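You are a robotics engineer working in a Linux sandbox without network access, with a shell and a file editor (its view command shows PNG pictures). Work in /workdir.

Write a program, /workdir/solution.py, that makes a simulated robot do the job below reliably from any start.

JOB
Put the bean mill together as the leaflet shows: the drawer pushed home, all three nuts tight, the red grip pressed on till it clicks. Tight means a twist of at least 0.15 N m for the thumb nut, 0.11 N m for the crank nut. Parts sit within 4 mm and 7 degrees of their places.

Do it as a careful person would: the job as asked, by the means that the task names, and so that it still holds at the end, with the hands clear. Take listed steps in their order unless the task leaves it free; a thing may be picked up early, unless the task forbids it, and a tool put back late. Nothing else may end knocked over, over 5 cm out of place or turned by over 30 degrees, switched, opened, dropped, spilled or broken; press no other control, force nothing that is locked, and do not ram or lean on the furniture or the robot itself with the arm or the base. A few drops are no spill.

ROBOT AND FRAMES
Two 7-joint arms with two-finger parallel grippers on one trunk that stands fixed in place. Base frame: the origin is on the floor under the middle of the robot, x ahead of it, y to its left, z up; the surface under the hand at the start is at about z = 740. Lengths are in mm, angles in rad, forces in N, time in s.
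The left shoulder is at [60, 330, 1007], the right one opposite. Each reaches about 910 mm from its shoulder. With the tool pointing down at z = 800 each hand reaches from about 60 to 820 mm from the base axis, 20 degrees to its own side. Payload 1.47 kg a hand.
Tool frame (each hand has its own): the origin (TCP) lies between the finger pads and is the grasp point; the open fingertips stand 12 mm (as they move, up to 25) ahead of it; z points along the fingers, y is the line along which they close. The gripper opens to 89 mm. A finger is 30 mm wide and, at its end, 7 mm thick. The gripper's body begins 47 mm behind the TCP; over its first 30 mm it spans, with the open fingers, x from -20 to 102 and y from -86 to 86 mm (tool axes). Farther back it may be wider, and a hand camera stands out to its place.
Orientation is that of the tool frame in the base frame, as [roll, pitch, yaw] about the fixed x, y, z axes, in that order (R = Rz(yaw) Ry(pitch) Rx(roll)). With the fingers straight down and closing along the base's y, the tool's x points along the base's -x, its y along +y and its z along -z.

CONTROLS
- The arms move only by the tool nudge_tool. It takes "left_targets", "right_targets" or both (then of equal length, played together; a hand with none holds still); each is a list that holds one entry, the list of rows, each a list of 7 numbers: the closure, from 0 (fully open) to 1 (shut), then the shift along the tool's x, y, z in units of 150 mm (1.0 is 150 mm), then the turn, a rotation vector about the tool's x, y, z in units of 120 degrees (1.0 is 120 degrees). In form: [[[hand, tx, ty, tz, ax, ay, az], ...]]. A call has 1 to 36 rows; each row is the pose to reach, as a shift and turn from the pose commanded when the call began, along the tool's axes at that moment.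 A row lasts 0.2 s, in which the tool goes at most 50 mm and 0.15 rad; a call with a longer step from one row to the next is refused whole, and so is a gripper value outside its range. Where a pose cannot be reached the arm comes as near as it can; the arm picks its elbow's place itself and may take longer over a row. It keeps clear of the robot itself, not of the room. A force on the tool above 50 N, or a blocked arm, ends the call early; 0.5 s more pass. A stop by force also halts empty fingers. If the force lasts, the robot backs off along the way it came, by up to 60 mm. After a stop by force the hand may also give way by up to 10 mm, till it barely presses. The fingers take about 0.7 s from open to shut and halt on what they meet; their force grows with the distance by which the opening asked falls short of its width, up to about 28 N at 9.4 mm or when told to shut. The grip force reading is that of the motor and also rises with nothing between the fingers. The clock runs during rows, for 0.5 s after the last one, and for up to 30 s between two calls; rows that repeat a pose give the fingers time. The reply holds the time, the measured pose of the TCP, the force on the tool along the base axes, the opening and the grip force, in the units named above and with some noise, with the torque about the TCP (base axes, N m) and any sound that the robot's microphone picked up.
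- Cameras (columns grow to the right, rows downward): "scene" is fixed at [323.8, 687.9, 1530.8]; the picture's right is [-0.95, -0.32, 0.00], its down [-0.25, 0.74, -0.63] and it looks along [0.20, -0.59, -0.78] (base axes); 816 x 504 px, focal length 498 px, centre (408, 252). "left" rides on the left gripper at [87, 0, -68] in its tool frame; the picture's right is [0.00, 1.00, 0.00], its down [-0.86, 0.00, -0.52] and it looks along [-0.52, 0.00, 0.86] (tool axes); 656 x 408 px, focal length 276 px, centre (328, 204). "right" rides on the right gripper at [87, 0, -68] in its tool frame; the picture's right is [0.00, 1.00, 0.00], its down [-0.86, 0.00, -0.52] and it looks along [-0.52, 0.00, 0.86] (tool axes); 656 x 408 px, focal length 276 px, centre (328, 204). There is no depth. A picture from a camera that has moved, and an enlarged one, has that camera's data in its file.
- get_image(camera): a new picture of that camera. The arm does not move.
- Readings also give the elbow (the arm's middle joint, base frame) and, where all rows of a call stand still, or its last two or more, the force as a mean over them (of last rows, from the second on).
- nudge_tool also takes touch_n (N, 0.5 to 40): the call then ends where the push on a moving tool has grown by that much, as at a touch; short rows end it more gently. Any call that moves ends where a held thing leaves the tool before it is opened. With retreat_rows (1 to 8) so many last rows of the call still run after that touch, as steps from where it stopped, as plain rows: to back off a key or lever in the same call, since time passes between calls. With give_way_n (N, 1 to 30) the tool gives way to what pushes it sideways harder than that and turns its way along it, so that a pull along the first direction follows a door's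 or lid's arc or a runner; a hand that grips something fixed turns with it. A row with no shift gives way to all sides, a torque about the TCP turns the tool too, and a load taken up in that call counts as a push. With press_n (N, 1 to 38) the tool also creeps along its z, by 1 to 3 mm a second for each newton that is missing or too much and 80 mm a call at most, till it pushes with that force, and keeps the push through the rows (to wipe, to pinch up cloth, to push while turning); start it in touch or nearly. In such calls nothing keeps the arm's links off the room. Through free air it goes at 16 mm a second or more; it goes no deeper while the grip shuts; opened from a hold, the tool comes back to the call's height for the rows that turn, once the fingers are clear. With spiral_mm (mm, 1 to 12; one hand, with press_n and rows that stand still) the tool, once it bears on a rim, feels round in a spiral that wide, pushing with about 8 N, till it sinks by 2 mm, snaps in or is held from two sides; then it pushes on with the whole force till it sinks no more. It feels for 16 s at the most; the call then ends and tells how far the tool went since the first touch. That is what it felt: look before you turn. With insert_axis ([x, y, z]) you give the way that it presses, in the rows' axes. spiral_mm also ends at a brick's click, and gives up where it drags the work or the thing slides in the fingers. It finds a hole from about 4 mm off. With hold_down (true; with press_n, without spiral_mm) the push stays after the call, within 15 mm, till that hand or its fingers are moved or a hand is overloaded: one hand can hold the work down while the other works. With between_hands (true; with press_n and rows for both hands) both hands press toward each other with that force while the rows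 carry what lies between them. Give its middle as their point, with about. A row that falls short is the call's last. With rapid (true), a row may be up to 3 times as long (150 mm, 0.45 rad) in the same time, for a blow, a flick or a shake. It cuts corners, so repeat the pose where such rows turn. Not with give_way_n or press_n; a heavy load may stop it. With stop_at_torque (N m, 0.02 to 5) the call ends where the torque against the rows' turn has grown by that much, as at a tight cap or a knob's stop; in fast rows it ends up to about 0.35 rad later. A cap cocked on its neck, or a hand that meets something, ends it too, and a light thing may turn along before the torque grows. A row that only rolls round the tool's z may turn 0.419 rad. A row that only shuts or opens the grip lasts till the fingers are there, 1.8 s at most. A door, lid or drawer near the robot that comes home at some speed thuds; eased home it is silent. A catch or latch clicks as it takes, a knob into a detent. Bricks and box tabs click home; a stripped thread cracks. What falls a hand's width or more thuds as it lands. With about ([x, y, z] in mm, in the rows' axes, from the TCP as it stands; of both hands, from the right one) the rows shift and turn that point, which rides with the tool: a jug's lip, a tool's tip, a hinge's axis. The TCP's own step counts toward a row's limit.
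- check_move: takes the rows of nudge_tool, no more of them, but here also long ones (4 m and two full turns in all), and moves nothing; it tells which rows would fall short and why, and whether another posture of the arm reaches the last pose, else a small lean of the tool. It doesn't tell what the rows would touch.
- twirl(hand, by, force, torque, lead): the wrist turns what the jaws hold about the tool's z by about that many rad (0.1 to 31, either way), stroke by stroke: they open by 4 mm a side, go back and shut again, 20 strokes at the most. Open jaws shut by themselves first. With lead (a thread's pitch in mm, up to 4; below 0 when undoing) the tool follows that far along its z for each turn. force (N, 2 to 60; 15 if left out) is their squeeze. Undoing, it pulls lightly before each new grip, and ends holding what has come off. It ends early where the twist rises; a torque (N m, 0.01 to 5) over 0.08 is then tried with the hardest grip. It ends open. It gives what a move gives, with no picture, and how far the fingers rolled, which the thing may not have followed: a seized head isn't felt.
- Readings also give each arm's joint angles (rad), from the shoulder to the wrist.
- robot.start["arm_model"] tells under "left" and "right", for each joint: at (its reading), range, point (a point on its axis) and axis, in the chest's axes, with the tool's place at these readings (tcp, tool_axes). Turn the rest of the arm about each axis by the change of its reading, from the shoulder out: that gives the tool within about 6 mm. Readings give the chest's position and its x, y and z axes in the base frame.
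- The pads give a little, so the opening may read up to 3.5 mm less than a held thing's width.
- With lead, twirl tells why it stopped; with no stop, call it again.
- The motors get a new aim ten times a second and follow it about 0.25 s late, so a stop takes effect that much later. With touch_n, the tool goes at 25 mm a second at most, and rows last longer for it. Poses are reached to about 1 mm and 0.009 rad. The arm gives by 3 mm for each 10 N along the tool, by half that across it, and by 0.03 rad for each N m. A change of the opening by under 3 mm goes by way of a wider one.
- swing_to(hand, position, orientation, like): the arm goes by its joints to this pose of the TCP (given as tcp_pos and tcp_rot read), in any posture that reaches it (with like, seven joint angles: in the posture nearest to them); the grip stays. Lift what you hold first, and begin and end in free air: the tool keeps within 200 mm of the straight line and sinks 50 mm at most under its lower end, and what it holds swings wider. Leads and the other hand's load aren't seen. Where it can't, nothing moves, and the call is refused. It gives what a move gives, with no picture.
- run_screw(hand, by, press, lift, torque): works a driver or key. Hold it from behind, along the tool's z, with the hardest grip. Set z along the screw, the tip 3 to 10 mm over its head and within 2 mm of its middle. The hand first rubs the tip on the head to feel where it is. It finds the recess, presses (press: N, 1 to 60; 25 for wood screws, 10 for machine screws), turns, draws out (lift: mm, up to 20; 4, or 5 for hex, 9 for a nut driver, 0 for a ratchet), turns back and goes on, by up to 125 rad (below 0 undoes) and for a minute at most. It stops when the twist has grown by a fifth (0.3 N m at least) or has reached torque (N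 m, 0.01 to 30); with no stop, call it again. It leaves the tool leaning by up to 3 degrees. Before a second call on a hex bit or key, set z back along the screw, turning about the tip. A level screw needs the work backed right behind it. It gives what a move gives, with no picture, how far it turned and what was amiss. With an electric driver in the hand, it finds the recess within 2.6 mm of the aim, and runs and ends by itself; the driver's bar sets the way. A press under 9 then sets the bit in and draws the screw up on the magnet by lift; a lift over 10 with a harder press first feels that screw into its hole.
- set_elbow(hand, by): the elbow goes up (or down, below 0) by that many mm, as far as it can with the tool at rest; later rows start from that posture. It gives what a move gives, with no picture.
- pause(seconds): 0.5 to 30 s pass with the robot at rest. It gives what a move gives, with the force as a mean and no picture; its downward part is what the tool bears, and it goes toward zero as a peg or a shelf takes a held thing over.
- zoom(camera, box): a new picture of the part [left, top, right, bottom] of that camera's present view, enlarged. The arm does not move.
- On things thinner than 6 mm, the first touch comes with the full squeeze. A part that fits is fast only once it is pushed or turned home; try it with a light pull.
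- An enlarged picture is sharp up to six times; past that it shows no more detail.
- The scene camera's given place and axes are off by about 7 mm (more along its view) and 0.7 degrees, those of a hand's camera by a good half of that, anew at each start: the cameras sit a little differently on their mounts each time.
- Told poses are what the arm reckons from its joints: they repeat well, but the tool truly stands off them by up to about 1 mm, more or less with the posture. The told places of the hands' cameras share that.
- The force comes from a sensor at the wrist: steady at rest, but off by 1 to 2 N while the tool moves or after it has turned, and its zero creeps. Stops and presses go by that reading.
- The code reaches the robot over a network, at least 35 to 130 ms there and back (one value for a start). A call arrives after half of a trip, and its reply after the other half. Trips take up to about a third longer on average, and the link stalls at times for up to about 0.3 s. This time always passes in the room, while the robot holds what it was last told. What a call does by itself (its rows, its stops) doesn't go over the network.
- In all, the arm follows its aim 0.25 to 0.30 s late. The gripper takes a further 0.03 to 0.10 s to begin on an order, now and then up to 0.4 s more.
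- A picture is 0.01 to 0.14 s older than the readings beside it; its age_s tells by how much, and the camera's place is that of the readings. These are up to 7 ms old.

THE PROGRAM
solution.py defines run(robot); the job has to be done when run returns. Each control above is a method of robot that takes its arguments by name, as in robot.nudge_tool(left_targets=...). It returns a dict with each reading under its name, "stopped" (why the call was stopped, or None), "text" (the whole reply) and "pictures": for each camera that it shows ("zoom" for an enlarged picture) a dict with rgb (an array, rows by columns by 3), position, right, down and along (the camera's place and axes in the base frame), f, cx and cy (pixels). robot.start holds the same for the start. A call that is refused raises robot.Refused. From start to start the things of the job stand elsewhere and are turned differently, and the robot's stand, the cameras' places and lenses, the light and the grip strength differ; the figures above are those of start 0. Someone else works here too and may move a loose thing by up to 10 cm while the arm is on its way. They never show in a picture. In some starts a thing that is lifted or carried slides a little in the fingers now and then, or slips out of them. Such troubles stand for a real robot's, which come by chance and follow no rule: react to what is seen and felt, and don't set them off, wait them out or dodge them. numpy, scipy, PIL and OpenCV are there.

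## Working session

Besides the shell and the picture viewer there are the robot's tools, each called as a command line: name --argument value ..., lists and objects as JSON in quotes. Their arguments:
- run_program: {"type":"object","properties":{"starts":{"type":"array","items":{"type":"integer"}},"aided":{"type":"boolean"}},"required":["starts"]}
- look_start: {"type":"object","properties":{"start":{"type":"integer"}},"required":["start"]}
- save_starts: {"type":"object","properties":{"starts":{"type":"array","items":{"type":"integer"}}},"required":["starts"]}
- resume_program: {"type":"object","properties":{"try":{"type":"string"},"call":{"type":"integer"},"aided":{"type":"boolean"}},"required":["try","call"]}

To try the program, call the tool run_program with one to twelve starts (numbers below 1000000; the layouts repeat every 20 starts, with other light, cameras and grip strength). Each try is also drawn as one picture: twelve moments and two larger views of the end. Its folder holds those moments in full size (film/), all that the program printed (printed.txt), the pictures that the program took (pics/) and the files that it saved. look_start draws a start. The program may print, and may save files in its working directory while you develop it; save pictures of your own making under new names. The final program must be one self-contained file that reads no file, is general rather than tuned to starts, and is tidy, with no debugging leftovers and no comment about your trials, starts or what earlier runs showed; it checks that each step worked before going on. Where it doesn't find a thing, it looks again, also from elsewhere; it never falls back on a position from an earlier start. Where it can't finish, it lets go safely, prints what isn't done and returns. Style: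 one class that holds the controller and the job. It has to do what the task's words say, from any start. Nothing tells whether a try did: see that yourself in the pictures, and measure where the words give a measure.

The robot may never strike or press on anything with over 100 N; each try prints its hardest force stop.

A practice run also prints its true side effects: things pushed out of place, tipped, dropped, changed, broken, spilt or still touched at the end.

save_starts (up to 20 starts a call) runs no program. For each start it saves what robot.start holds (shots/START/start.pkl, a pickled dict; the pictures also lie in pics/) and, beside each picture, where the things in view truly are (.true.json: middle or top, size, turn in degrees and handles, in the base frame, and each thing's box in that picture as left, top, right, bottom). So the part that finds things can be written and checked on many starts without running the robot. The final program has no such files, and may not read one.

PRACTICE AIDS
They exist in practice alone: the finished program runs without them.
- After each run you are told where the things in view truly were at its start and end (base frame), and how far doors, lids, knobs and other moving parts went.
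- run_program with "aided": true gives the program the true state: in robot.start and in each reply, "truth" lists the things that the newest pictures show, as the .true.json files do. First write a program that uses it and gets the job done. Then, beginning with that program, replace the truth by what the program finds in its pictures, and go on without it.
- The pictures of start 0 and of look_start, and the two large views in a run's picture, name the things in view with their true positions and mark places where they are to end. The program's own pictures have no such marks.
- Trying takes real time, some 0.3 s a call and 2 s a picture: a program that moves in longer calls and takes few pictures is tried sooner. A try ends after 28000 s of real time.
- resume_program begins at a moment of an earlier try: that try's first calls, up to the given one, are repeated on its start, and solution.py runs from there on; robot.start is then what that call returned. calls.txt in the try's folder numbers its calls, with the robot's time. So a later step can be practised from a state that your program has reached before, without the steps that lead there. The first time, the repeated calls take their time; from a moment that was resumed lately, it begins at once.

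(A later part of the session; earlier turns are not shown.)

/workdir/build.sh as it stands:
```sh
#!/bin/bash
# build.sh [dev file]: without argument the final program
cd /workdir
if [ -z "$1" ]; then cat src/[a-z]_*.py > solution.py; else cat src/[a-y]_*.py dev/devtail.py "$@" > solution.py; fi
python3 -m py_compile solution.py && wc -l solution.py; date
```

```bash
cd /workdir; cat src/e_ctl.py; cat dev/devtail.py; cat dev/bycall.py; cat dev/lib.py; ls runs | tail -50
```

```text
# ------------------------------------------------------------------------------- the controller

class BeanMill:
    """Controls the robot through the job.

    A step that goes wrong raises RuntimeError; the step is then begun again from a fresh look.
    """

    def __init__(self, robot):
        start = robot.start
        chest = at(*start["chest position"])
        chest[:3, :3] = np.transpose(start["chest axes"])
        self.robot = robot
        self.state = dict(start)
        self.arms = {hand: make_arm(start["arm_model"][hand], chest) for hand in HANDS}
        self.lenses = {hand: make_view(start["pictures"][hand]) for hand in HANDS}
        self.told_mount = {hand: inverse(self.tool(hand)) @ self.lenses[hand].camera for hand in HANDS}
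        self.correction = {hand: np.eye(4) for hand in HANDS}
        self.asked = {hand: FULLY_OPEN for hand in HANDS}
        self.held = {hand: None for hand in HANDS}
        self.things = []
        self.last_seen = {}
        self.missed = {name: np.empty((0, 3)) for name in SHAPES}
        self.table = 740.0
        self.ground = None
        self.fence = np.zeros((1, 3))
        self.clicked = False

    # ---------------------------------------------------------------------- readings and moves

    def call(self, control, **arguments):
        try:
            reply = getattr(self.robot, control)(**arguments)
        except self.robot.Refused as refusal:
            raise RuntimeError(f"{control} was refused: {refusal}") from None
        self.state.update(reply)
        for sound in re.findall(r"\b(snap|click|pop)\b", reply["text"]):
            self.clicked = sound != "pop"
        for hand, load in self.held.items():
            if load:
                load.pose = self.tool(hand) @ load.grasp
                if self.width(hand) < min(0.45 * load.hold.width - 0.8, 4):
                    self.held[hand] = None
                    self.forget(load)
                    raise RuntimeError(f"the {load.name} slipped out of the fingers")
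        return reply

    def tool(self, hand):
        pose = at(*self.state[f"{hand}_tcp_pos"])
        pose[:3, :3] = Rotation.from_euler("xyz", self.state[f"{hand}_tcp_rot"]).as_matrix()
        return pose

    def width(self, hand):
        return self.state[f"{hand}_gripper_width"]

    def force(self, hand):
        return np.array(self.state[f"{hand}_wrist_force"])

    def slack(self, hand, poses):
        return postures(self.arms[hand], poses)[1]

    def play(self, hand, poses, **options):
        """One call that takes the tool through poses, a row for each."""
        now = inverse(self.tool(hand))
        closure = float(np.clip(1 - self.asked[hand] / FULLY_OPEN, 0, 1))
        rows = []
        for pose in poses:
            shift, spin = difference(np.eye(4), now @ pose)
            rows.append([closure, *(shift / 150).tolist(), *(spin / np.radians(120)).tolist()])
        return self.call("nudge_tool", **{f"{hand}_targets": [rows]}, **options)

    def follow(self, hand, corners, step=40.0, **options):
        """Moves through poses in straight pieces, in as few calls as fit; ends at the first stop."""
        rows, last = [], self.tool(hand)
        for corner in corners:
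            shift, spin = difference(last, corner)
            count = int(max(length(shift) / step, length(spin) / 0.13)) + 1
            rows += [nudged(last, shift * k / count, spin * k / count) for k in range(1, count + 1)]
            last = corner
        while True:
            turned = np.array([length(difference(self.tool(hand), row)[1]) for row in rows[:36]])
            count = np.argmax(np.r_[turned, PI] > 2.4)
            reply = self.play(hand, rows[:count], **options)
            rows = rows[count:]
            if not rows or reply["stopped"] or "out of reach" in reply["text"]:
                return reply

    def shift(self, hand, vector, step=40.0, **options):
        return self.follow(hand, [nudged(self.tool(hand), vector)], step, **options)

    def open_to(self, hand, opening, rows=1):
        self.asked[hand] = opening
        return self.play(hand, [self.tool(hand)] * rows)

    def settle(self, hand, goal, spot=(0, 0, 0)):
        """Corrects the tool's pose until a spot that rides on it is where the goal puts it."""
        for enough in (0.3, 0.4, 0.55, 0.7):
            now = self.tool(hand)
            miss = carry(goal, spot) - carry(now, spot)
            if length(miss * (1, 1, 0.3)) < enough:
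                return
            self.play(hand, [nudged(now, miss * 0.8)] * 2)

    def cloud(self, without=()):
        """Points on all that the hands must keep clear of."""
        return np.vstack([self.fence] + [points_of(thing) for thing in self.standing(without)])

    def standing(self, without=()):
        return [thing for thing in self.things if all(thing is not other for other in (*without, *self.held.values()))]

    def crossing(self, hand, start, goal):
        """The way between two tool poses, round the shoulder and within the wrist's range."""
        arm, shift = self.arms[hand], goal[:3, 3] - start[:3, 3]
        shoulder = arm.points[0, :2]
        nearest = min(280, length(start[:2, 3] - shoulder), length(goal[:2, 3] - shoulder))
        tipping = unit(np.cross(start[:3, 2], goal[:3, 2])) * lean_of(inverse(start) @ goal)
        short, ways = yaw_of(inverse(nudged(start, 0, tipping)) @ goal), []
        for roll in (short, short - 2 * PI, short + 2 * PI):
            count = int(max(length(shift) / 28, np.hypot(roll, length(tipping)) / 0.105)) + 1
            way = [nudged(start, shift * s, tipping * s) @ at(yaw=roll * s) for s in np.linspace(0, 1, count + 1)]
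            for pose in way:
                out = pose[:2, 3] - shoulder
                pose[:2, 3] = shoulder + out * max(1, nearest / length(out))
                from_ends = min(length(pose[:2, 3] - end[:2, 3]) for end in (start, goal))
                pose[2, 3] = max(pose[2, 3], self.table + min(3 * from_ends, 130))
            wrist = np.unwrap(np.r_[self.state[f"{hand}_joint angles"][6], postures(arm, way)[0][:, 6]])[1:]
            excess = wrist - np.clip(wrist, min(-2.6, wrist[0], wrist[-1]), max(2.6, wrist[0], wrist[-1]))
            way = [pose @ at(yaw=-arm.sense * angle) for pose, angle in zip(way, excess)]
            ways.append((abs(wrist[-1]) > PI, len(way), way))
        return min(ways, key=lambda entry: entry[:2])[2]

    def cleared(self, hand, poses, margins=16.0):
        """Some tool poses, each raised till the hand and its load clear everything by its margin."""
        load, cloud, result = self.held[hand], self.cloud(), []
        tree, opening = cKDTree(cloud), max(self.width(hand), self.asked[hand])

        def gap(pose):
            points = carry(pose @ load.grasp, load.shape.cloud) if load else carry(pose, [(0, 0, 20)])
            return min(hand_gap(pose, opening, cloud, 1), tree.query(points, distance_upper_bound=30)[0].min())

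        for pose, margin in zip(poses, np.broadcast_to(margins, len(poses))):
            while gap(pose) < margin and pose[2, 3] < self.table + 420:
                pose = raised(pose, 6)
            result.append(pose)
        return result

    def arch_to(self, hand, goal):
        """Heads for a pose in an arch over all that stands in the way; tells whether the joints let it get there."""
        way = self.crossing(hand, self.tool(hand), goal)
        numbers = np.arange(len(way))
        way = self.cleared(hand, way, np.minimum(8 * np.minimum(numbers, numbers[::-1]), 20))
        heights = maximum_filter1d([pose[2, 3] for pose in way], 3)
        arch = np.minimum(np.maximum.accumulate(heights), np.maximum.accumulate(heights[::-1])[::-1])
        way = [raised(pose, height - pose[2, 3]) for pose, height in zip(way, arch)]
        if self.follow(hand, [way[0], *way, way[-1], goal], 32 if self.held[hand] else 45)["stopped"]:
            raise RuntimeError(f"the {hand} hand was stopped on its way")
        self.lift_elbow(hand)
        return length(self.tool(hand)[:3, 3] - goal[:3, 3]) < 5

    def travel(self, hand, goal):
        if not self.arch_to(hand, goal):
            raise RuntimeError(f"the {hand} hand did not get where it was sent")

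    def lift_elbow(self, hand):
        """Brings the elbow back up where it has drifted to the side."""
        _, pitch, twist = self.state[f"{hand}_joint angles"][:3]
        if abs(np.sin(pitch) * np.sin(twist)) > 0.5:
            self.call("set_elbow", hand=hand, by=200)

    # --------------------------------------------------------------------------------- looking

    def camera_at(self, hand, tool):
        """The whole view that a hand's camera has from a tool pose, without a picture."""
        lens = self.lenses[hand]
        return SimpleNamespace(camera=tool @ self.told_mount[hand] @ self.correction[hand], f=lens.f,
                               centre=lens.centre, size=lens.size)

    def look(self, hand, points=None, margin=10.0):
        """Takes a picture, enlarged to some points and a margin round them."""
        if points is None:
            picture = self.call("get_image", camera=hand)["pictures"][hand]
        else:
            whole = self.camera_at(hand, self.tool(hand))
            pixels = np.clip(project(whole, points), 0, whole.size)
            extent = np.ptp(pixels, axis=0) + 2 * margin * pixels_per_mm(whole, np.mean(points, axis=0))
            half = whole.size / 2 * np.clip((extent / whole.size).max(), 1 / 6, 1)
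            middle = np.clip((pixels.min(0) + pixels.max(0)) / 2, half, whole.size - half)
            picture = self.call("zoom", camera=hand, box=np.r_[middle - half, middle + half].tolist())
            picture = picture["pictures"]["zoom"]
        view = make_view(picture, self.correction[hand])
        view.hand, view.covers = hand, [body(hand_shape(self.width(hand)), self.tool(hand)), *self.standing()]
        view.covers += [body(load.shape, load.pose) for load in self.held.values() if load]
        return view

    def calibrate(self, hand, least):
        """Finds how a camera truly sits on its mount, from where it sees the open fingers."""
        tool, fingers = self.tool(hand), finger_shape(self.width(hand))
        views = [self.look(hand, half, 12) for half in np.array_split(carry(tool, fingers.points), 2)]
        for view in views:
            view.covers = []
        camera, found = views[0].camera, []
        for roll in (-0.014, -0.007, 0, 0.007, 0.014):
            for nearest in range(-21, 21, 7):
                poses = [moved_in(camera, tool, (0, 0, nearest + depth, 0, 0, roll)) for depth in range(7)]
                seen = search(fingers, poses, disc(14, 0.5) @ camera[:3, :3].T, views, 0.5)
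                seen = fit(fingers, seen, views, (5, 5, 5, 0.01, 0.01, 0.01), 1.0)
                found.append((agreement(fingers, seen, views, 0.1), seen))
        score, seen = best_of(found)
        if score < least:
            return False
        self.correction[hand] = self.correction[hand] @ inverse(camera) @ tool @ inverse(seen) @ camera
        return True

    def rest_pose(self, hand):
        shoulder = self.arms[hand].points[0]
        side = np.sign(shoulder[1])
        return at(shoulder[0] + 290, shoulder[1] + 110 * side, self.table + 340, PI) @ DOWN

    def unwind(self, hand):
        """Lifts an empty hand and swings it aside, with the arm in the elbow-up posture that all planning assumes."""
        goal = self.rest_pose(hand)
        self.shift(hand, (0, 0, goal[2, 3] - self.tool(hand)[2, 3]))
        if self.tool(hand)[2, 3] < goal[2, 3] - 50:
            raise RuntimeError(f"the {hand} hand can't be lifted")
        self.call("swing_to", hand=hand, position=goal[:3, 3].tolist(),
                  orientation=Rotation.from_matrix(goal[:3, :3]).as_euler("xyz").tolist(),
                  like=postures(self.arms[hand], [goal])[0][0].tolist())

    def unfold(self):
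        for hand in HANDS:
            self.shift(hand, self.rest_pose(hand)[:3, 3] - self.tool(hand)[:3, 3])
        for hand in HANDS:
            self.unwind(hand)

    def wound_up(self, hand, twist):
        """Whether an upper arm is twisted by more than an angle, or the wrist is turned over."""
        joints = np.abs(self.state[f"{hand}_joint angles"])
        return joints[2] > twist or joints[4] > 1.6

    def rest(self, hand):
        goal = self.rest_pose(hand)
        there = length(self.tool(hand)[:3, 3] - goal[:3, 3]) < 20 or self.arch_to(hand, goal)
        if not there or self.wound_up(hand, 1.0):
            self.unwind(hand)

    def make_room_for(self, hand):
        """Takes the other hand out of the way, and this one's arm out of a bad posture."""
        self.rest(HANDS[hand == "left"])
        if self.wound_up(hand, 1.5) and not self.held[hand]:
            self.rest(hand)


# ---------------- development only
import builtins,pickle,time,zlib,base64,traceback
np.set_printoptions(suppress=True,linewidth=200,precision=2)
def show(p): return f"{p[:3,3].round(1)} yaw {np.degrees(yaw_of(p)):.1f} lean {np.degrees(lean_of(p)):.1f}"
NAMES={'mill stand':('stand',(0,10)),'meal drawer':('drawer',(0,9.5)),'bearing bush':('bush',(0,0)),'mill spindle':('spindle',(0,0)),'cone burr':('cone burr',(0,0)),'ring burr':('ring burr',(0,0)),'feed auger':('auger',(0,0)),'bean hopper':('hopper',(0,0)),'bearing bridge':('bridge',(0,0)),'mill crank':('crank',(-37,0)),'thumb nut':('thumb nut',(0,0)),'crank nut':('crank nut',(0,0)),'crank grip':('grip',(0,0)),'spindle block':('block',(-24,0))}
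def true_pose(t):
    n,o=NAMES[t['name']];return n,at(*t['centre'][:2],t['foot_top_z'][0],np.radians(t['yaw']))@at(*o)
LEAF=SHAPES['leaflet']
def things_from_truth(truth):
    T=[SimpleNamespace(name=a,shape=SHAPES[a],pose=p,fitted=False) for a,p in [true_pose(t) for t in truth if t['name'] in NAMES]]
    return T+[SimpleNamespace(name='leaflet',shape=LEAF,pose=at(*t['centre'][:2],740,np.radians(t['yaw'])),fitted=False) for t in truth if t['name']=='mill leaflet']
LOG=[];D=SimpleNamespace(n=0,pics=0,views=[],fits=[])
def log(*a):
    s=' '.join(str(x) for x in a)
    with open('log.txt','a') as f: f.write(s+'\n')
def rel(a,b):
    d,r=difference(a,b);return f"{d.round(1)} {np.degrees(r).round(1)}"
class Dev(BeanMill):
    k=0
    def call(self,control,**a):
        try: return super().call(control,**a)
        except RuntimeError as e:
            if 'refused' in str(e): log('  REFUSED',str(e)[:300])
            raise
        finally: self.note(control,a,self.state)
    def note(self,control,a,r):
        D.n+=1
        extra=[l for l in r['text'].split('\n') if not l.startswith(('left','right','chest','time_s','stopped','picture','truth')) and l.strip()]
        if control in('zoom','get_image'):
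            D.pics+=1
            if any('sound' in l or 'hear' in l for l in extra): log('  PIC',extra)
            return
        h=a.get('hand') or ('left' if 'left_targets' in a else 'right')
        opts=' '.join(f'{k}={v:.3g}' for k,v in a.items() if 'targets' not in k and k not in('hand','like','position','orientation','insert_axis','about'))
        f=sys._getframe(2)
        while f.f_code.co_name in('play','follow','shift','carry_to','call'): f=f.f_back
        log(f"  #{D.n} t{r.get('time_s',0):.0f} {f.f_code.co_name} {h[0]} {self.tool(h)[:3,3].round(1)} w{self.width(h)} F{self.force(h).round(1)}"+(f" T{np.round(self.state[h+'_wrist_torque'],2)}" if control=='twirl' else '')+(f" J{np.round(self.state[h+'_joint angles'],1)} e{self.state[h+'_elbow'][2]:.0f}" if f.f_code.co_name in('travel','arch_to','unwind') else ''),opts,(r['stopped'] or '').replace('the force on the tool changed by as much as was asked','TOUCH').split('; the commanded')[0],' | '.join(extra)[:300])
    def look(self,hand,*a,**k):
        v=super().look(hand,*a,**k);v.number=D.pics;D.last=v
        D.views.append(dict(call=D.n,held=self.held[hand] and (self.held[hand].name,self.held[hand].grasp),t=self.state['time_s'],number=D.pics,hand=hand,tool=self.tool(hand),width=self.width(hand),correction=self.correction[hand],things=[(t.name,t.pose) for t in self.things],truth=self.state.get('truth'),step=self.k))
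        return v
    def refit(self,thing,views,*a,**k):
        before=thing.pose;ok=super().refit(thing,views,*a,**k);self.tell(thing,views,before,ok);return ok
    def look_at_load(self,hand):
        part=self.held[hand];before=part.pose;slid=super().look_at_load(hand);self.tell(part,[D.last],before,'SLID' if slid else 'same');return slid
    def tell(self,thing,views,before,ok):
        err=self.error(thing.name,thing.pose)
        log(f" fit {thing.name} in {sys._getframe(2).f_code.co_name} pics {[v.number for v in views]} {'ok' if ok is True else ok or 'FAILED'} {agreement(thing.shape,thing.pose,views):.2f} moved {rel(before,thing.pose)} -> {show(thing.pose)}"+err)
        D.fits.append(dict(name=thing.name,pics=[v.number for v in views],pose=thing.pose,before=before,ok=ok,held=bool(self.holder(thing)),where=sys._getframe(2).f_code.co_name))
    def add(self,name,pose): log(' found',name,show(pose));return super().add(name,pose)
    def plan(self,part,*a):
        t=time.time();plan=super().plan(part,*a)
        log(f' plan {part.name} {time.time()-t:.1f}s',plan and f'{plan.hand} cost {plan.cost:.1f} tilt {PI-lean_of(plan.grasp):.2f} goal {show(plan.goal)}');return plan
    def examine(self,name,guess):
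        s,p=super().examine(name,guess);log(f' examine {name} pics..{D.pics} guess {show(guess)} -> {s:.2f} {show(p)}'+self.error(name,p))
        D.fits.append(dict(name=name,pics=[D.pics-2,D.pics-1,D.pics],pose=p,before=guess,ok=s,held=False,where='examine'));return s,p
    def forget(self,t): log(' forget',t.name);super().forget(t)
    def calibrate(self,h,least): ok=super().calibrate(h,least);log(' calibrate',h,ok,rel(np.eye(4),self.correction[h]));return ok
    def error(self,name,pose):
        T=[t for t in self.state.get('truth') or [] if t['name'] in NAMES and NAMES[t['name']][0]==name]
        if not T: return ''
        t=min(T,key=lambda t:length(t['centre']-pose[:3,3]));q=true_pose(t)[1];form=SHAPES[name]
        mid=carry(pose,(*-np.array(NAMES[t['name']][1]),form.height/2))
        return f" ERR {(mid-t['centre']).round(1)} yaw {np.degrees(wrapped(yaw_of(pose)-yaw_of(q),form.symmetry or 1e-9)):.0f} truetilt {t['tilt']}"
    def report(self,text): log('!!',text,'' if isinstance(sys.exception(),(RuntimeError,type(None))) else traceback.format_exc());builtins.print(f"t{self.state['time_s']:.0f} k{self.k}",text[:90])
    def steps(self): return super().steps()[self.k:globals().get('STOP')]
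    def persist(self,action,*a):
        if self.k>1: self.save()
        log('=== STEP',self.k,action.__name__,*a,f'real {time.time()-T0:.0f}');ok=super().persist(action,*a);self.k+=1;return ok
    def save(self):
        d={k:v for k,v in self.__dict__.items() if k!='robot'}
        d['state']={k:v for k,v in self.state.items() if k!='pictures'}
        for v in self.lenses.values(): v.channels=v.free=None;v.fields={}
        for t in self.things: t.shape=None
        pickle.dump(d,open(f'state{D.n}.pkl','wb'))
        for t in self.things: t.shape=SHAPES[t.name]
        log('SAVED',D.n)
    @classmethod
    def begin(cls,robot):
        if 'RESUME' in globals():
            m=cls.__new__(cls);m.__dict__=pickle.loads(zlib.decompress(base64.b64decode(RESUME)));m.robot=robot;m.state.update(robot.start);D.n=RESUME_N
            for t in m.things: t.shape=SHAPES[t.name]
            m.__dict__.setdefault('missed',{name: np.empty((0, 3)) for name in SHAPES})
            return m
        return cls(robot)
import sys;T0=time.time()
def main(m): m.assemble()
def run(robot):
    m=Dev.begin(robot);globals()['print']=lambda *a:m.report(' '.join(map(str,a)))
    try: main(m)
    except Exception:
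        log(traceback.format_exc());builtins.print(traceback.format_exc()[-600:])
    pickle.dump((D.views,D.fits,robot.start.get('truth')),open('log.pkl','wb'))
import sys,glob
from PIL import Image,ImageDraw
def mapping(run):
    calls=[int(l.split()[0]) for l in open(f'/workdir/runs/{run}/calls.txt') if l.split()[-1]=='zoom']
    F=sorted(glob.glob(f'/workdir/runs/{run}/pics/*_zoom.png'),key=lambda f:int(f.split('/')[-1].split('_')[0]))
    return dict(zip(calls,F)),len(calls),len(F)
if __name__=='__main__':
    run,a,b,out=sys.argv[1],int(sys.argv[2]),int(sys.argv[3]),sys.argv[4]
    M,n,m=mapping(run);print(n,m)
    S=[(c,f) for c,f in M.items() if a<=c<=b];w=4
    I=Image.new('RGB',(492*w,306*((len(S)+w-1)//w)))
    for i,(c,f) in enumerate(S):
        im=Image.open(f).resize((492,306));ImageDraw.Draw(im).text((4,4),str(c),fill=(255,255,0));I.paste(im,(492*(i%w),306*(i//w)))
    I.save(out)
import glob,sys,pickle,time,json
sys.path.insert(0,'/workdir/dev')
for _f in sorted(glob.glob('/workdir/src/[a-y]_*.py')):
    pass
exec(compile(''.join(open(f).read() for f in sorted(glob.glob('/workdir/src/[a-y]_*.py'))),'/workdir/solution.py','exec'))
from mont import mont
np.set_printoptions(suppress=True,linewidth=200,precision=2)
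def corr(x): return at(*x[:3])@turn(*x[3:6])
def rgb_of(v):
    M=np.array([[1/3,1,.5],[1/3,-1,.5],[1/3,0,-1]])
    return np.clip(np.exp(v.channels@np.linalg.inv(M))-12,0,255)
def draw(v,things,others=(),crop=None,gam=.6):
    im=(255*(rgb_of(v)[...,::-1]/255.)**gam).astype(np.uint8).copy();P=[]
    for form,pose in things:
        for _,(p,t) in sighted(form,pose,[v]): P.append(project(v,carry(pose,p)))
    P=np.vstack(P) if P else np.zeros((0,2))
    if crop and len(P):
        c=(P.min(0)+P.max(0))/2;s=crop/((P.max(0)-P.min(0)).max()*1.2+10)
        A=np.array([[s,0,crop/2-s*c[0]],[0,s,crop/2-s*c[1]]]);im=cv2.warpAffine(im,A,(crop,crop),flags=cv2.INTER_CUBIC);P=P*s+A[:,2]
    elif crop: im=cv2.resize(im,(crop,crop*408//656))
    for u,w in P: cv2.circle(im,(int(u*16),int(w*16)),14,(255,0,255),-1,cv2.LINE_AA,4)
    return im[::-1,::-1].copy()
def show(p): return f"{p[:3,3].round(2)} yaw {np.degrees(yaw_of(p)):.1f} lean {np.degrees(lean_of(p)):.1f}"
NAMES={'mill stand':('stand',(0,10)),'meal drawer':('drawer',(0,9.5)),'bearing bush':('bush',(0,0)),'mill spindle':('spindle',(0,0)),'cone burr':('cone burr',(0,0)),'ring burr':('ring burr',(0,0)),'feed auger':('auger',(0,0)),'bean hopper':('hopper',(0,0)),'bearing bridge':('bridge',(0,0)),'mill crank':('crank',(-37,0)),'thumb nut':('thumb nut',(0,0)),'crank nut':('crank nut',(0,0)),'crank grip':('grip',(0,0)),'spindle block':('block',(-24,0))}
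def true_pose(t):
    n,o=NAMES[t['name']];return n,at(*t['centre'][:2],t['foot_top_z'][0],np.radians(t['yaw']))@at(*o)
def load_pic(run,n):
    f=glob.glob(f'{run}/pics/{n:03d}_*.png')[0];p=json.load(open(f[:-4]+'.json'));p['rgb']=cv2.imread(f)[...,::-1];return p
def load_log(run):
    log,truth=pickle.load(open(run+'/log.pkl','rb'))
    F=[f for f in sorted(glob.glob(run+'/pics/*.png')) if '/000_' not in f]
    assert len(F)==len(log),(len(F),len(log))
    for e,f in zip(log,F): e['n']=int(f.split('/')[-1][:3])
    return log,truth
exec(open('/workdir/dev/devtail.py').read().split('LOG=[]')[0])
def load_run(run):
    views,fits,truth=pickle.load(open(run+'/log.pkl','rb'))[:3]
    F=[f for f in sorted(glob.glob(run+'/pics/*.png'),key=lambda f:int(f.split('/')[-1].split('_')[0])) if '/000_' not in f]
    F=F[len(F)-len(views):]
    def view(e):
        f=F[e['number']-1];p=json.load(open(f[:-4]+'.json'));p['rgb']=cv2.imread(f)[...,::-1]
        assert length(np.array(p['position'])-carry(e['tool'],(87,0,-68)))<25
        v=make_view(p,e['correction']);v.tool=e['tool'];v.hand=e['hand'];v.number=e['number']
        v.covers=[body(finger_shape(e['width']),e['tool'])]+[body(SHAPES[n],q) for n,q in e['things'] if n in SHAPES];return v
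    return {e['number']:e for e in views},view,fits,truth
def mosaic(vs,s=.7):
    X,Y=np.mgrid[960:170:-1/s,620:-480:-1/s];P=np.stack([X,Y,X*0+748],-1);best=np.full(X.shape,1e9);M=np.zeros(X.shape+(3,),np.uint8)
    for v in vs:
        px=project(v,P);d=np.where(in_frame(v,px),length(P-v.camera[:3,3]),1e9);k=d<best;best[k]=d[k];M[k]=sample((255*(rgb_of(v)[...,::-1]/255)**.6).astype(np.uint8),px)[k]
    return M,lambda p:np.c_[(620-p[:,1])*s,(960-p[:,0])*s].astype(np.int32)
031_start114
031_start115
031_start116
031_start117
031_start118
031_start119
031_start120
031_start121
031_start122
031_start123
032_start121
033_start121
034_start119
035_start119
036_start119
036_start121
036_start122
036_start124
036_start125
036_start126
036_start127
036_start128
036_start129
036_start130
036_start131
036_start132
037_start131
038_start131
039_start133
039_start134
039_start135
039_start136
039_start137
039_start138
039_start139
039_start140
039_start141
039_start142
039_start143
039_start144
040_start145
040_start146
040_start147
040_start148
040_start149
040_start150
040_start151
040_start152
040_start153
040_start154
```

```bash
cd /workdir; ls runs/040_start147; head -20 runs/040_start147/calls.txt; cat runs/040_start147/printed.txt; for r in runs/039_* runs/040_*; do echo $r $(grep -c . $r/calls.txt); done; ls runs/036_start124 runs/031_start114 | head -60; nproc; cd dev; python3 x53.py
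```

```text
calls.txt
film
film.png
pics
printed.txt
solution.py
1 2.3 s nudge_tool
2 4.5 s nudge_tool
3 5.3 s nudge_tool
4 8.8 s swing_to
5 9.6 s nudge_tool
6 13.5 s swing_to
7 17.3 s nudge_tool
8 17.4 s zoom
9 17.5 s zoom
10 25.4 s nudge_tool
11 28.7 s nudge_tool
12 28.8 s zoom
13 29.0 s zoom
14 35.9 s nudge_tool
15 36.0 s zoom
16 36.2 s zoom
17 38.7 s nudge_tool
18 38.8 s zoom
19 38.9 s zoom
20 41.4 s nudge_tool
Trouble: the bridge sits too high.
Trouble: the bridge does not go down to its place.
Trouble: the bridge slipped out of the fingers.
Trouble: the thumb nut slipped out of the fingers.
Trouble: the thumb nut slipped out of the fingers.
Trouble: no thumb nut is to be found.
Trouble: no thumb nut is to be found.
Trouble: no thumb nut is to be found.
Trouble: no thumb nut is to be found.
Trouble: no thumb nut is to be found.
Not done: put on the second thumb nut; run the first thumb nut down; tighten the second thumb nut; tighten the first thumb nut; put on the crank; put on the crank nut; tighten the crank nut; press on the grip
runs/039_start133 584
runs/039_start134 506
runs/039_start135 440
runs/039_start136 444
runs/039_start137 444
runs/039_start138 452
runs/039_start139 404
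runs/039_start140 423
runs/039_start141 456
runs/039_start142 456
runs/039_start143 457
runs/039_start144 461
runs/040_start145 420
runs/040_start146 467
runs/040_start147 1009
runs/040_start148 487
runs/040_start149 446
runs/040_start150 407
runs/040_start151 431
runs/040_start152 513
runs/040_start153 447
runs/040_start154 496
runs/031_start114:
calls.txt
film
film.png
pics
printed.txt
solution.py

runs/036_start124:
calls.txt
film
film.png
log.pkl
log.txt
pics
printed.txt
solution.py
state109.pkl
state130.pkl
state147.pkl
state169.pkl
state190.pkl
state208.pkl
state227.pkl
state247.pkl
state265.pkl
state278.pkl
state289.pkl
state309.pkl
state328.pkl
state347.pkl
state39.pkl
state401.pkl
state59.pkl
state69.pkl
state88.pkl
2
260 [415.7  47.5 742.3] yaw -90.2 lean 0.5 0.67 bridge [  0.6   0.5 140.1] yaw -0.1 lean 0.2 [0.41 0.44 0.44 0.41 0.39 0.35 0.26 0.24 0.22]
263 [415.   53.2 742.3] yaw -90.0 lean 0.4 0.65 bridge [  2.8   0.4 140. ] yaw 0.2 lean 0.2 [0.43 0.43 0.42 0.42 0.41 0.39 0.38 0.38 0.36]
267 [413.7  53.4 743.9] yaw -90.1 lean 1.4 0.63 bridge [ -0.9   0.2 139.9] yaw -0.0 lean 0.5 [0.42 0.42 0.4  0.39 0.36 0.34 0.33 0.29 0.28]
269 [415.3  47.6 742.6] yaw -90.2 lean 0.5 0.67 bridge [  0.2   0.6 140. ] yaw -0.1 lean 0.1 [0.39 0.42 0.42 0.39 0.37 0.28 0.21 0.2  0.2 ]
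210 [ 409.1  -42.3 1056.2]; 218 [ 408.2  -42.3 1009.5]; 223 [ 409.3  -41.8 1009. ]; 231 [ 410.2  -39.9 1009. ]; 237 [ 408.   -40.8 1008.6]; 245 [ 412.2  -39.  1009. ]; 250 [411.4 -35.8 998. ]; 306 [ 415.2  -31.3 1056.3]; 314 [ 408.6  -36.7 1034.8]; 321 [ 407.7  -39.4 1035. ]; 327 [ 402.6  -33.8 1034.8]; 336 [ 400.6  -33.5 1034.8]; 342 [ 400.   -31.2 1034.5]; 350 [ 401.5  -34.7 1034.5]; 358 [ 402.3  -27.3 1040.4]; 364 [ 397.9  -27.6 1041.3]; 370 [ 398.5  -34.3 1037.9]; 379 [ 398.8  -33.  1038. ]; 384 [ 402.7  -31.6 1037.7]; 391 [ 401.1  -34.7 1037.9]; 397 [ 401.9  -29.7 1038. ]; 412 [ 400.2  -33.3 1056.1]; 420 [ 404.   -32.7 1037.2]; 428 [ 403.7  -30.3 1037.5]; 436 [ 402.4  -34.9 1028.3]; 445 [ 402.9  -34.7 1029.6]; 454 [ 401.7  -34.5 1027.9]; 
```

View /tmp/a.png

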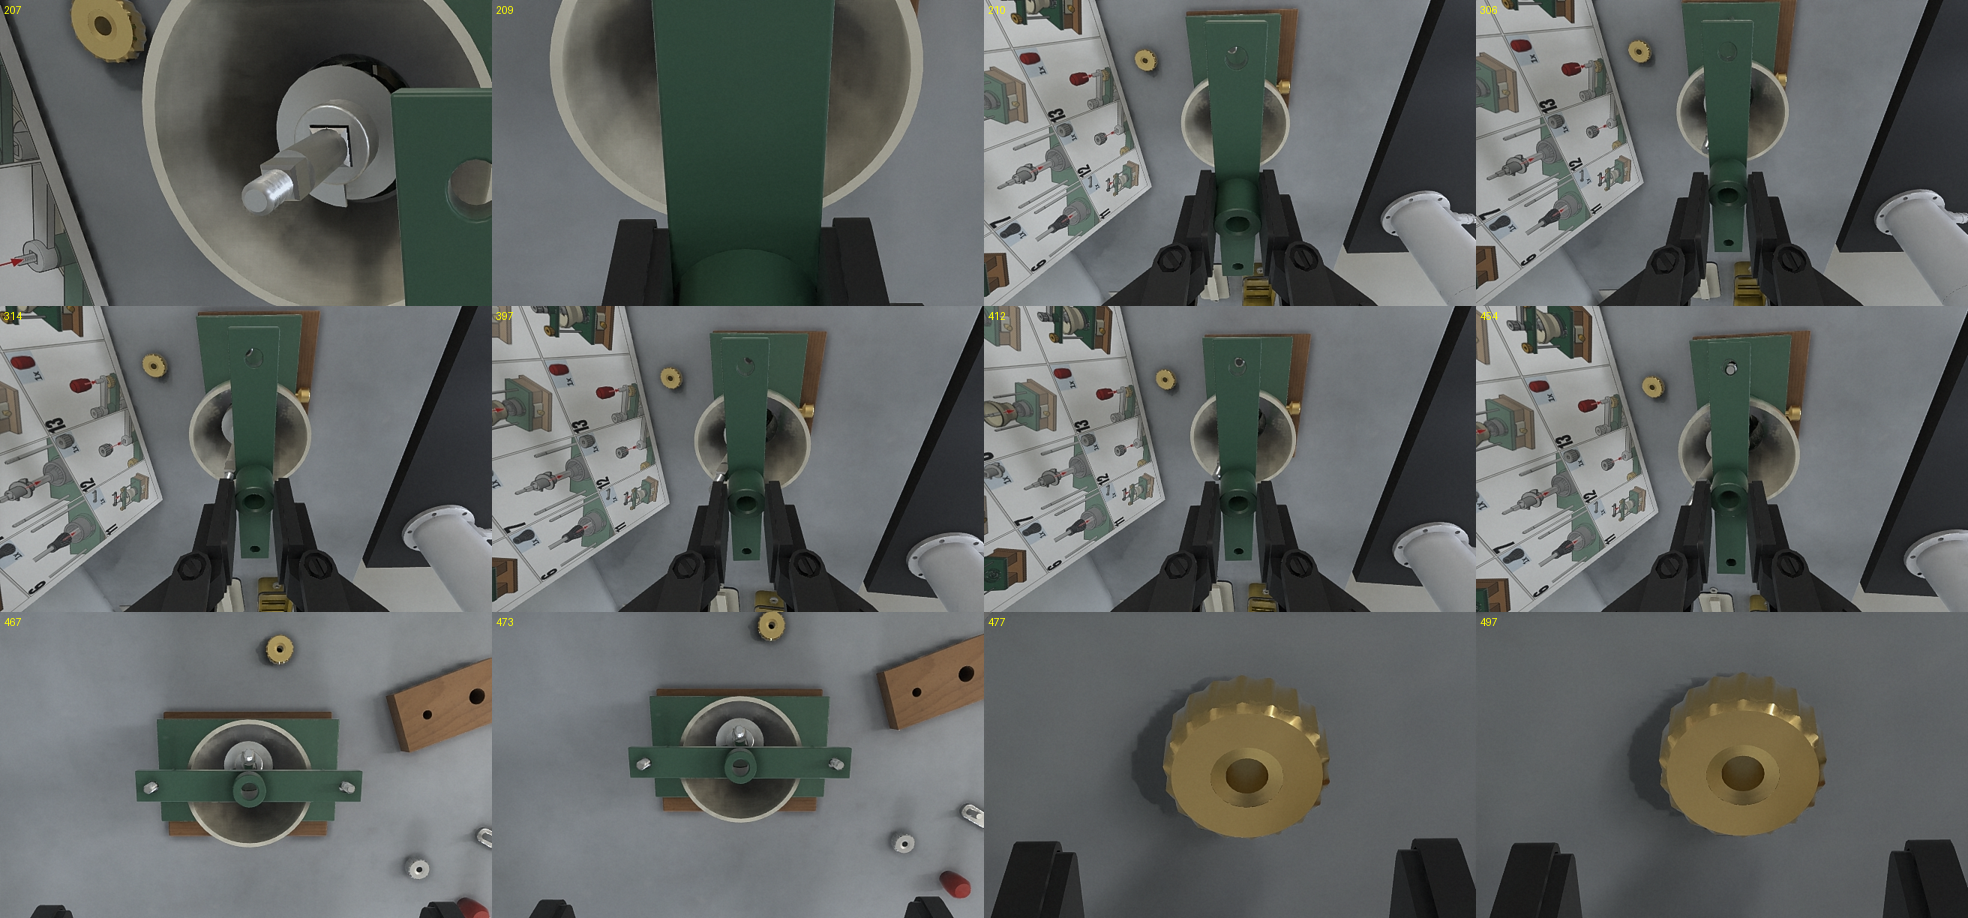

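```bash
cd /workdir; echo 'STOP=4' > dev/stop4.py; ./build.sh dev/stop4.py; grep -h "in measure_spindle" runs/036_*/log.txt runs/030_*/log.txt | awk '{for(i=1;i<=NF;i++) if($i=="moved") printf "%s ", $(i-1)} END{print ""}' | tr ' ' '\n' | sort -n | awk '{a[NR]=$1} END{print NR, a[2],a[5],a[10],a[int(NR*.1)],a[int(NR*.25)],a[int(NR/2)],a[NR]}'; grep -h "in measure_height" runs/036_*/log.txt runs/030_*/log.txt | sed 's/ in measure_height pics \[[0-9]*\]//; s/ -> .*//' | sort | awk '{print}' | grep -E "bridge|hopper" | cut -c1-70 | paste - - 
```

```text
2129 solution.py
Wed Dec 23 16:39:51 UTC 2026
279 0.17 0.17 0.22 0.28 0.37 0.44 0.57
 fit bridge ok 0.45 moved [ 0.1 -0.3  0.1] [ 0.  0. -0.]	 fit bridge ok 0.45 moved [-0.4  0.2 -0.2] [ 0.   0.  -0.2]
 fit bridge ok 0.46 moved [ 0.4  0.9 -1.9] [ 0.  0. -0.]	 fit bridge ok 0.46 moved [ 0.4 -0.2 -0.8] [ 0.   0.  -0.7]
 fit bridge ok 0.46 moved [-0.1 -0.  -0.4] [0.  0.  0.1]	 fit bridge ok 0.46 moved [-0.2 -0.4  0.5] [0.  0.  0.1]
 fit bridge ok 0.48 moved [ 0.1 -0.1 -0.7] [0.  0.  0.1]	 fit bridge ok 0.48 moved [-0.1  0.4 -0.9] [0.  0.  0.4]
 fit bridge ok 0.48 moved [-0.4  0.2  0.5] [ 0.  0. -0.]	 fit bridge ok 0.49 moved [ 0.  -0.1  0.4] [ 0.   0.  -0.8]
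 fit bridge ok 0.49 moved [ 0.1 -0.2 -0. ] [ 0.  0. -0.]	 fit bridge ok 0.49 moved [ 0.2  0.1 -0.5] [0.  0.  0.2]
 fit bridge ok 0.49 moved [ 0.2 -0.2 -1. ] [0.  0.  0.1]	 fit bridge ok 0.49 moved [ 0.4 -0.1 -0.1] [0.  0.  0.1]
 fit bridge ok 0.49 moved [ 0.5  0.3 -0.7] [ 0.   0.  -0.2]	 fit bridge ok 0.49 moved [ 0.7 -0.2 -1.3] [0. 0. 0.]
 fit bridge ok 0.49 moved [-0.  -0.1  0. ] [0.  0.  0.5]	 fit bridge ok 0.49 moved [-0.4  0.1  0.1] [0.  0.  0.4]
 fit bridge ok 0.49 moved [0.  0.2 0.2] [ 0.  0. -0.]	 fit bridge ok 0.50 moved [ 0.   0.3 -0.3] [ 0.   0.  -0.3]
 fit bridge ok 0.50 moved [-0.   0.2  0. ] [0. 0. 0.]	 fit bridge ok 0.50 moved [-0.1 -0.1  0.4] [ 0.   0.  -0.2]
 fit bridge ok 0.51 moved [ 0.2 -0.8 -1. ] [0.  0.  0.3]	 fit hopper ok 0.62 moved [-0.5  0.5  1.1] [ 0.  0. -0.]
 fit hopper ok 0.63 moved [ 0.  -0.4  0.8] [ 0.  0. -0.]	 fit hopper ok 0.63 moved [-0.4 -0.1  0.8] [0. 0. 0.]
 fit hopper ok 0.63 moved [0.6 0.6 0.9] [ 0.  0. -0.]	 fit hopper ok 0.64 moved [ 0.4 -0.1  0.1] [ 0.  0. -0.]
 fit hopper ok 0.64 moved [ 0.4 -0.2  0.1] [ 0.  0. -0.]	 fit hopper ok 0.64 moved [-0.  -0.1  0.9] [ 0.  0. -0.]
 fit hopper ok 0.64 moved [-0.1  0.5 -0. ] [0. 0. 0.]	 fit hopper ok 0.65 moved [-0.4 -0.8  0.8] [ 0.  0. -0.]
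 fit hopper ok 0.66 moved [ 1.1 -0.1  1.4] [0. 0. 0.]	 fit hopper ok 0.67 moved [ 0.2 -0.1 -0. ] [0. 0. 0.]
 fit hopper ok 0.67 moved [ 0.2 -0.5  0.7] [ 0.  0. -0.]	 fit hopper ok 0.67 moved [ 0.3 -0.8 -0.2] [ 0.  0. -0.]
 fit hopper ok 0.68 moved [ 0.1 -0.5  1.5] [0. 0. 0.]	 fit hopper ok 0.68 moved [ 0.5 -0.7  1.9] [ 0.  0. -0.]
 fit hopper ok 0.68 moved [ 0.6 -0.2  0.3] [ 0.  0. -0.]	 fit hopper ok 0.68 moved [-0.1  0.3  0.5] [ 0.  0. -0.]
 fit hopper ok 0.68 moved [-0.8  0.9  2. ] [ 0.  0. -0.]	 fit hopper ok 0.69 moved [ 0.3 -0.1  0.6] [0. 0. 0.]
 fit hopper ok 0.69 moved [-0.3 -0.4  0. ] [ 0.  0. -0.]	 fit hopper ok 0.69 moved [-0.4  0.4  0.1] [ 0.  0. -0.]
 fit hopper ok 0.69 moved [-0.5  0.4  1.3] [0. 0. 0.]	 fit hopper ok 0.71 moved [ 0.4 -0.1  0.6] [0. 0. 0.]
```

save_starts --starts '[147]'

```text
shots/147: start.pkl, pics/000_scene.true.json, pics/000_right.true.json, pics/000_left.true.json
```

run_program --starts '[154]'

```text
start 154: the program ran to its end; ended at 564 s after 217 calls; force stops 0; side effects: none; picture: runs/042_start154/film.png
truly, at the start (base frame, mm): mill stand middle [391.0, 23.0, 823.0], turned -94.0 degrees; meal drawer middle [268.0, 214.0, 756.0], turned 140.0 degrees; bearing bush middle [494.0, -97.0, 750.0], turned -173.0 degrees; mill spindle middle [503.0, -198.0, 817.0], turned -107.0 degrees; cone burr middle [355.0, 353.0, 754.0], turned -93.0 degrees; ring burr middle [452.0, 246.0, 753.0], turned -88.0 degrees; feed auger middle [524.0, 43.0, 756.0], turned 124.0 degrees; bean hopper middle [634.0, 330.0, 769.0], turned 146.0 degrees; bearing bridge middle [263.0, 18.0, 755.0], turned -97.0 degrees; mill crank middle [379.0, -170.0, 752.0], turned 92.0 degrees; thumb nut middle [395.0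, -272.0, 747.0], turned 16.0 degrees; crank nut middle [213.0, -169.0, 748.0], turned -36.0 degrees; crank grip middle [237.0, -108.0, 757.0], turned 78.0 degrees; spindle block middle [496.0, -221.0, 752.0], turned -107.0 degrees; mill leaflet middle [677.0, 0.0, 873.0], turned -90.0 degrees
truly, at the end (base frame, mm): mill stand middle [391.0, 23.0, 823.0], turned -94.0 degrees; meal drawer middle [341.0, 27.0, 771.0], turned -94.0 degrees; bearing bush middle [494.0, -97.0, 750.0], turned -173.0 degrees; mill spindle middle [503.0, -198.0, 817.0], turned -107.0 degrees; cone burr middle [355.0, 353.0, 754.0], turned -93.0 degrees; ring burr middle [452.0, 246.0, 753.0], turned -88.0 degrees; feed auger middle [524.0, 43.0, 756.0], turned 124.0 degrees; bean hopper middle [634.0, 330.0, 769.0], turned 146.0 degrees; bearing bridge middle [304.0, -185.0, 755.0], turned -97.0 degrees; mill crank middle [379.0, -170.0, 752.0], turned 92.0 degrees; thumb nut middle [395.0, -272.0, 747.0], turned 16.0 degrees; thumb nut middle [241.0, -323.0, 747.0], turned -55.0 degrees; crank nut middle [213.0, -169.0, 748.0], turned -36.0 degrees; crank grip middle [237.0, -108.0, 757.0], turned 78.0 degrees; parcel tin middle [368.0, 530.0, 758.0], turned -91.0 degrees; tin cover middle [488.0, 530.0, 747.0], turned -88.0 degrees
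t220 k3 Trouble: the drawer does not go into its slot.
t395 k3 Trouble: the drawer does not go into its slot.
t564 k6 The bean mill is assembled.
```

```bash
cd /workdir; cp final_039.py solution.py; d=$(ls -d runs/041*); sed -n '/STEP 3/,$p' $d/log.txt | cut -c1-210
```

```text
ls: cannot access 'runs/041*': No such file or directory
sed: can't read /log.txt: No such file or directory
```

```bash
cd /workdir; d=runs/042_start154; sed -n '/STEP 3/,$p' $d/log.txt | grep -v -E "arch_to|settle" | sed 's/TOUCH.*/TOUCH/' | cut -c1-170 | head -64
```

```text
=== STEP 3 put_in_drawer real 163
 plan drawer 0.1s right cost 1.8 tilt 0.00 goal [304.6  28.2 755. ] yaw -94.0 lean 0.0
 fit drawer in measure_part pics [25] ok 0.42 moved [1.1 0.6 0. ] [0.  0.  0.1] -> [262.3 205.3 740. ] yaw 140.2 lean 0.0
  #65 t152 close_on r [277.4 223.9 796. ] w70.0 F[ 0.1  0.5 -0.9]   
  #66 t154 close_on r [278.6 223.8 773.7] w70.0 F[-0.1 -0.1  0.1] touch_n=6  
  #67 t156 open_to r [278.3 224.  773.9] w56.0 F[-0.1 -0.2  0.2]   
  #68 t158 pick_up r [278.  224.2 804.5] w56.0 F[ 0.   0.1 -0.9] touch_n=14  
  #70 t167 lift_elbow r [408.8  21.  903.7] w56.0 F[-0.2  0.1 -0.6] by=200  
 fit stand in measure_stand pics [26] ok 0.54 moved [2.  0.9 0. ] [ 0.   0.  -0.1] -> [402.9  22.4 740. ] yaw -94.2 lean 0.0
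 fit drawer in put_in_drawer pics [27] SLID 0.36 moved [ 0.9 -1.1  1.6] [ 0.6 -0.1 -0.8] -> [434.2  17.7 871.4] yaw -95.0 lean 0.6
  #74 t178 put_in_drawer r [281.5  32.7 795.9] w56.0 F[ 0.1  0.  -0.8] touch_n=5  
 fit drawer in put_in_drawer pics [28] same 0.39 moved [0.2 0.4 0.1] [0. 0. 0.] -> [307.2  29.8 763.7] yaw -94.3 lean 0.2
  #76 t186 hover r [282.1  32.2 789.4] w56.0 F[-0.1  0.   0.1]   
  #77 t187 put_in_drawer r [294.3  31.6 789.3] w56.0 F[-0.4  0.2 -0.7] touch_n=4 stopped in row 6 (right hand): TOUCH
  #78 t189 put_in_drawer r [281.5  31.7 789.2] w56.0 F[ 0.1  0.1 -0.6]   
 fit drawer in put_in_drawer pics [29] same 0.40 moved [0.1 0.1 0. ] [0. 0. 0.] -> [307.1  28.8 757. ] yaw -94.5 lean 0.1
  #80 t195 hover r [283.2  32.5 789. ] w56.0 F[ 0.5 -0.1  1.4]   
  #82 t198 put_in_drawer r [295.7  30.4 788.6] w56.0 F[-0.4 -0.1  1. ] touch_n=4 stopped in row 7 (right hand): TOUCH
  #83 t199 put_in_drawer r [282.3  32.8 788.2] w56.0 F[0.2 0.  0. ]   
 fit drawer in put_in_drawer pics [30] same 0.39 moved [-0.4 -0.2 -0.3] [ 0. -0.  0.] -> [307.5  29.7 755.7] yaw -94.5 lean 0.1
  #85 t205 hover r [282.7  32.6 788. ] w56.0 F[-0.6  0.8  1.8]   
  #88 t208 put_in_drawer r [282.1  31.8 787.7] w56.0 F[ 0.6 -1.   2.6] touch_n=4 stopped in row 2 (right hand): TOUCH
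  #89 t209 put_in_drawer r [282.3  31.6 787.8] w56.0 F[ 0.5 -1.   3.4]   
 fit drawer in put_in_drawer pics [31] same 0.38 moved [0. 0. 0.] [ 0. -0.  0.] -> [307.5  28.8 755.3] yaw -94.1 lean 0.2
  #91 t216 hover r [282.5  32.4 788.4] w56.0 F[-0.2 -0.2 -0.4]   
  #93 t219 put_in_drawer r [288.2  31.9 790.5] w56.0 F[-0.3  0.2 -0.7] touch_n=4 stopped in row 5 (right hand): TOUCH
  #94 t220 put_in_drawer r [282.3  33.1 791.1] w56.0 F[-0.1 -0.1 -0.7]   
!! Trouble: the drawer does not go into its slot. 
  #95 t222 free_hands r [282.7  32.6 842.8] w56.0 F[-0.3  0.  -0.7]   
 plan drawer 0.0s right cost 1.0 tilt 0.02 goal [260.5 155.5 740. ] yaw 175.7 lean 0.0
 fit drawer in set_aside pics [32] same 0.31 moved [ 0.7  0.3 -0.2] [0. 0. 0.] -> [261.1 155.9 770.1] yaw 175.8 lean 0.5
  #98 t233 hover r [263.1 180.8 797.8] w56.0 F[-0.1  0.4 -0.6]   
  #101 t237 set_aside r [262.6 179.9 781.3] w56.0 F[-0.1  0.1 -0.5] touch_n=5  
  #102 t239 set_aside r [262.8 180.1 774.5] w56.0 F[ 0.2 -0.5  0.4] touch_n=4 stopped in row 8 (right hand): TOUCH
  #103 t240 open_to r [262.8 180.3 774.6] w65.2 F[ 0.1  0.1 -0.3]   
  #104 t242 let_go r [264.1 180.  825. ] w65.2 F[-0.1  0.1 -0.5]   
 forget drawer
 examine drawer pics..38 guess [259.4 155.3 738.8] yaw 175.8 lean 0.3 -> 0.62 [259.7 155.  739.6] yaw 176.2 lean 0.3
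 found drawer [259.8 155.  740. ] yaw 176.2 lean 0.0
 fit drawer in look_around pics [39, 40, 41] ok 0.52 moved [-0.2 -0.2  0. ] [ 0.  0. -0.] -> [259.5 154.8 740. ] yaw 176.2 lean 0.0
 fit stand in look_around pics [39, 40, 41] ok 0.60 moved [-2.3 -0.8  0. ] [0.  0.  0.5] -> [400.6  21.6 740. ] yaw -93.7 lean 0.0
 plan drawer 0.1s right cost 1.6 tilt 0.00 goal [304.3  27.7 755. ] yaw -93.7 lean 0.0
 fit drawer in measure_part pics [42] ok 0.42 moved [1.1 0.7 0. ] [ 0.   0.  -0.6] -> [260.6 155.5 740. ] yaw 175.6 lean 0.0
  #127 t322 close_on r [262.2 179.3 794.9] w70.4 F[ 0.1 -0.1 -0.1]   
  #128 t324 close_on r [262.7 179.7 774.6] w70.4 F[-0.1  0.2  0.1] touch_n=6  
  #129 t325 open_to r [262.8 179.8 774.6] w56.0 F[ 0.3 -0.1 -0.1]   
  #130 t327 pick_up r [262.4 179.7 804.6] w56.0 F[ 0.1  0.1 -0.8] touch_n=14  
 fit stand in measure_stand pics [43] ok 0.53 moved [2.  0.9 0. ] [ 0.   0.  -0.5] -> [402.6  22.5 740. ] yaw -94.1 lean 0.0
 fit drawer in put_in_drawer pics [44] SLID 0.34 moved [ 0.1 -1.5  1.4] [-0.5  0.6 -1. ] -> [434.9  18.2 865.3] yaw -94.5 lean 1.0
  #135 t346 put_in_drawer r [281.2  32.1 796.8] w56.0 F[ 0.   0.  -0.5] touch_n=5  
 fit drawer in put_in_drawer pics [45] SLID 0.47 moved [1.3 0.8 1.1] [ 0.9 -2.2  1. ] -> [307.3  30.3 765. ] yaw -93.2 lean 2.3
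  #137 t353 hover r [283.4  32.6 790.7] w56.0 F[ 0.2 -0.5  2.4]   
  #140 t358 put_in_drawer r [298.9  29.4 788.3] w56.0 F[-1.3 -0.9  3.5] touch_n=4 stopped in row 8 (right hand): TOUCH
  #141 t359 put_in_drawer r [283.5  31.8 788.9] w56.0 F[ 0.6 -0.4  1.6]   
 fit drawer in put_in_drawer pics [46] SLID 0.42 moved [0.1 0.3 0.9] [ 0.8 -1.7  0.1] -> [308.4  29.5 757. ] yaw -94.1 lean 1.8
  #143 t366 hover r [283.6  32.4 790.5] w56.0 F[ 1.  -0.7  2.7]   
  #145 t369 put_in_drawer r [297.3  31.3 788.5] w56.0 F[ 0.2 -0.1  2.4] touch_n=4 stopped in row 7 (right hand): TOUCH
  #146 t371 put_in_drawer r [283.6  31.7 788.4] w56.0 F[1.4 0.2 2.6]   
 fit drawer in put_in_drawer pics [47] same 0.38 moved [-0.1  0.4 -0.1] [0. 0. 0.] -> [307.5  29.1 755.8] yaw -94.6 lean 0.2
  #148 t377 hover r [283.1  31.3 788.2] w56.0 F[ 0.6 -1.2  3.7]   
  #152 t382 put_in_drawer r [293.5  30.2 787.6] w56.0 F[-0.3 -0.7  2.4] touch_n=4 stopped in row 6 (right hand): TOUCH
  #153 t384 put_in_drawer r [284.3  31.7 787.6] w56.0 F[ 1.  -0.5  3. ]   
 fit drawer in put_in_drawer pics [48] same 0.40 moved [-0.7  0.2 -0.4] [-0.  0. -0.] -> [307.6  29.4 754.7] yaw -94.1 lean 0.2
  #155 t390 hover r [283.1  31.9 789.3] w56.0 F[-0.2 -0.2 -0.8]   
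```

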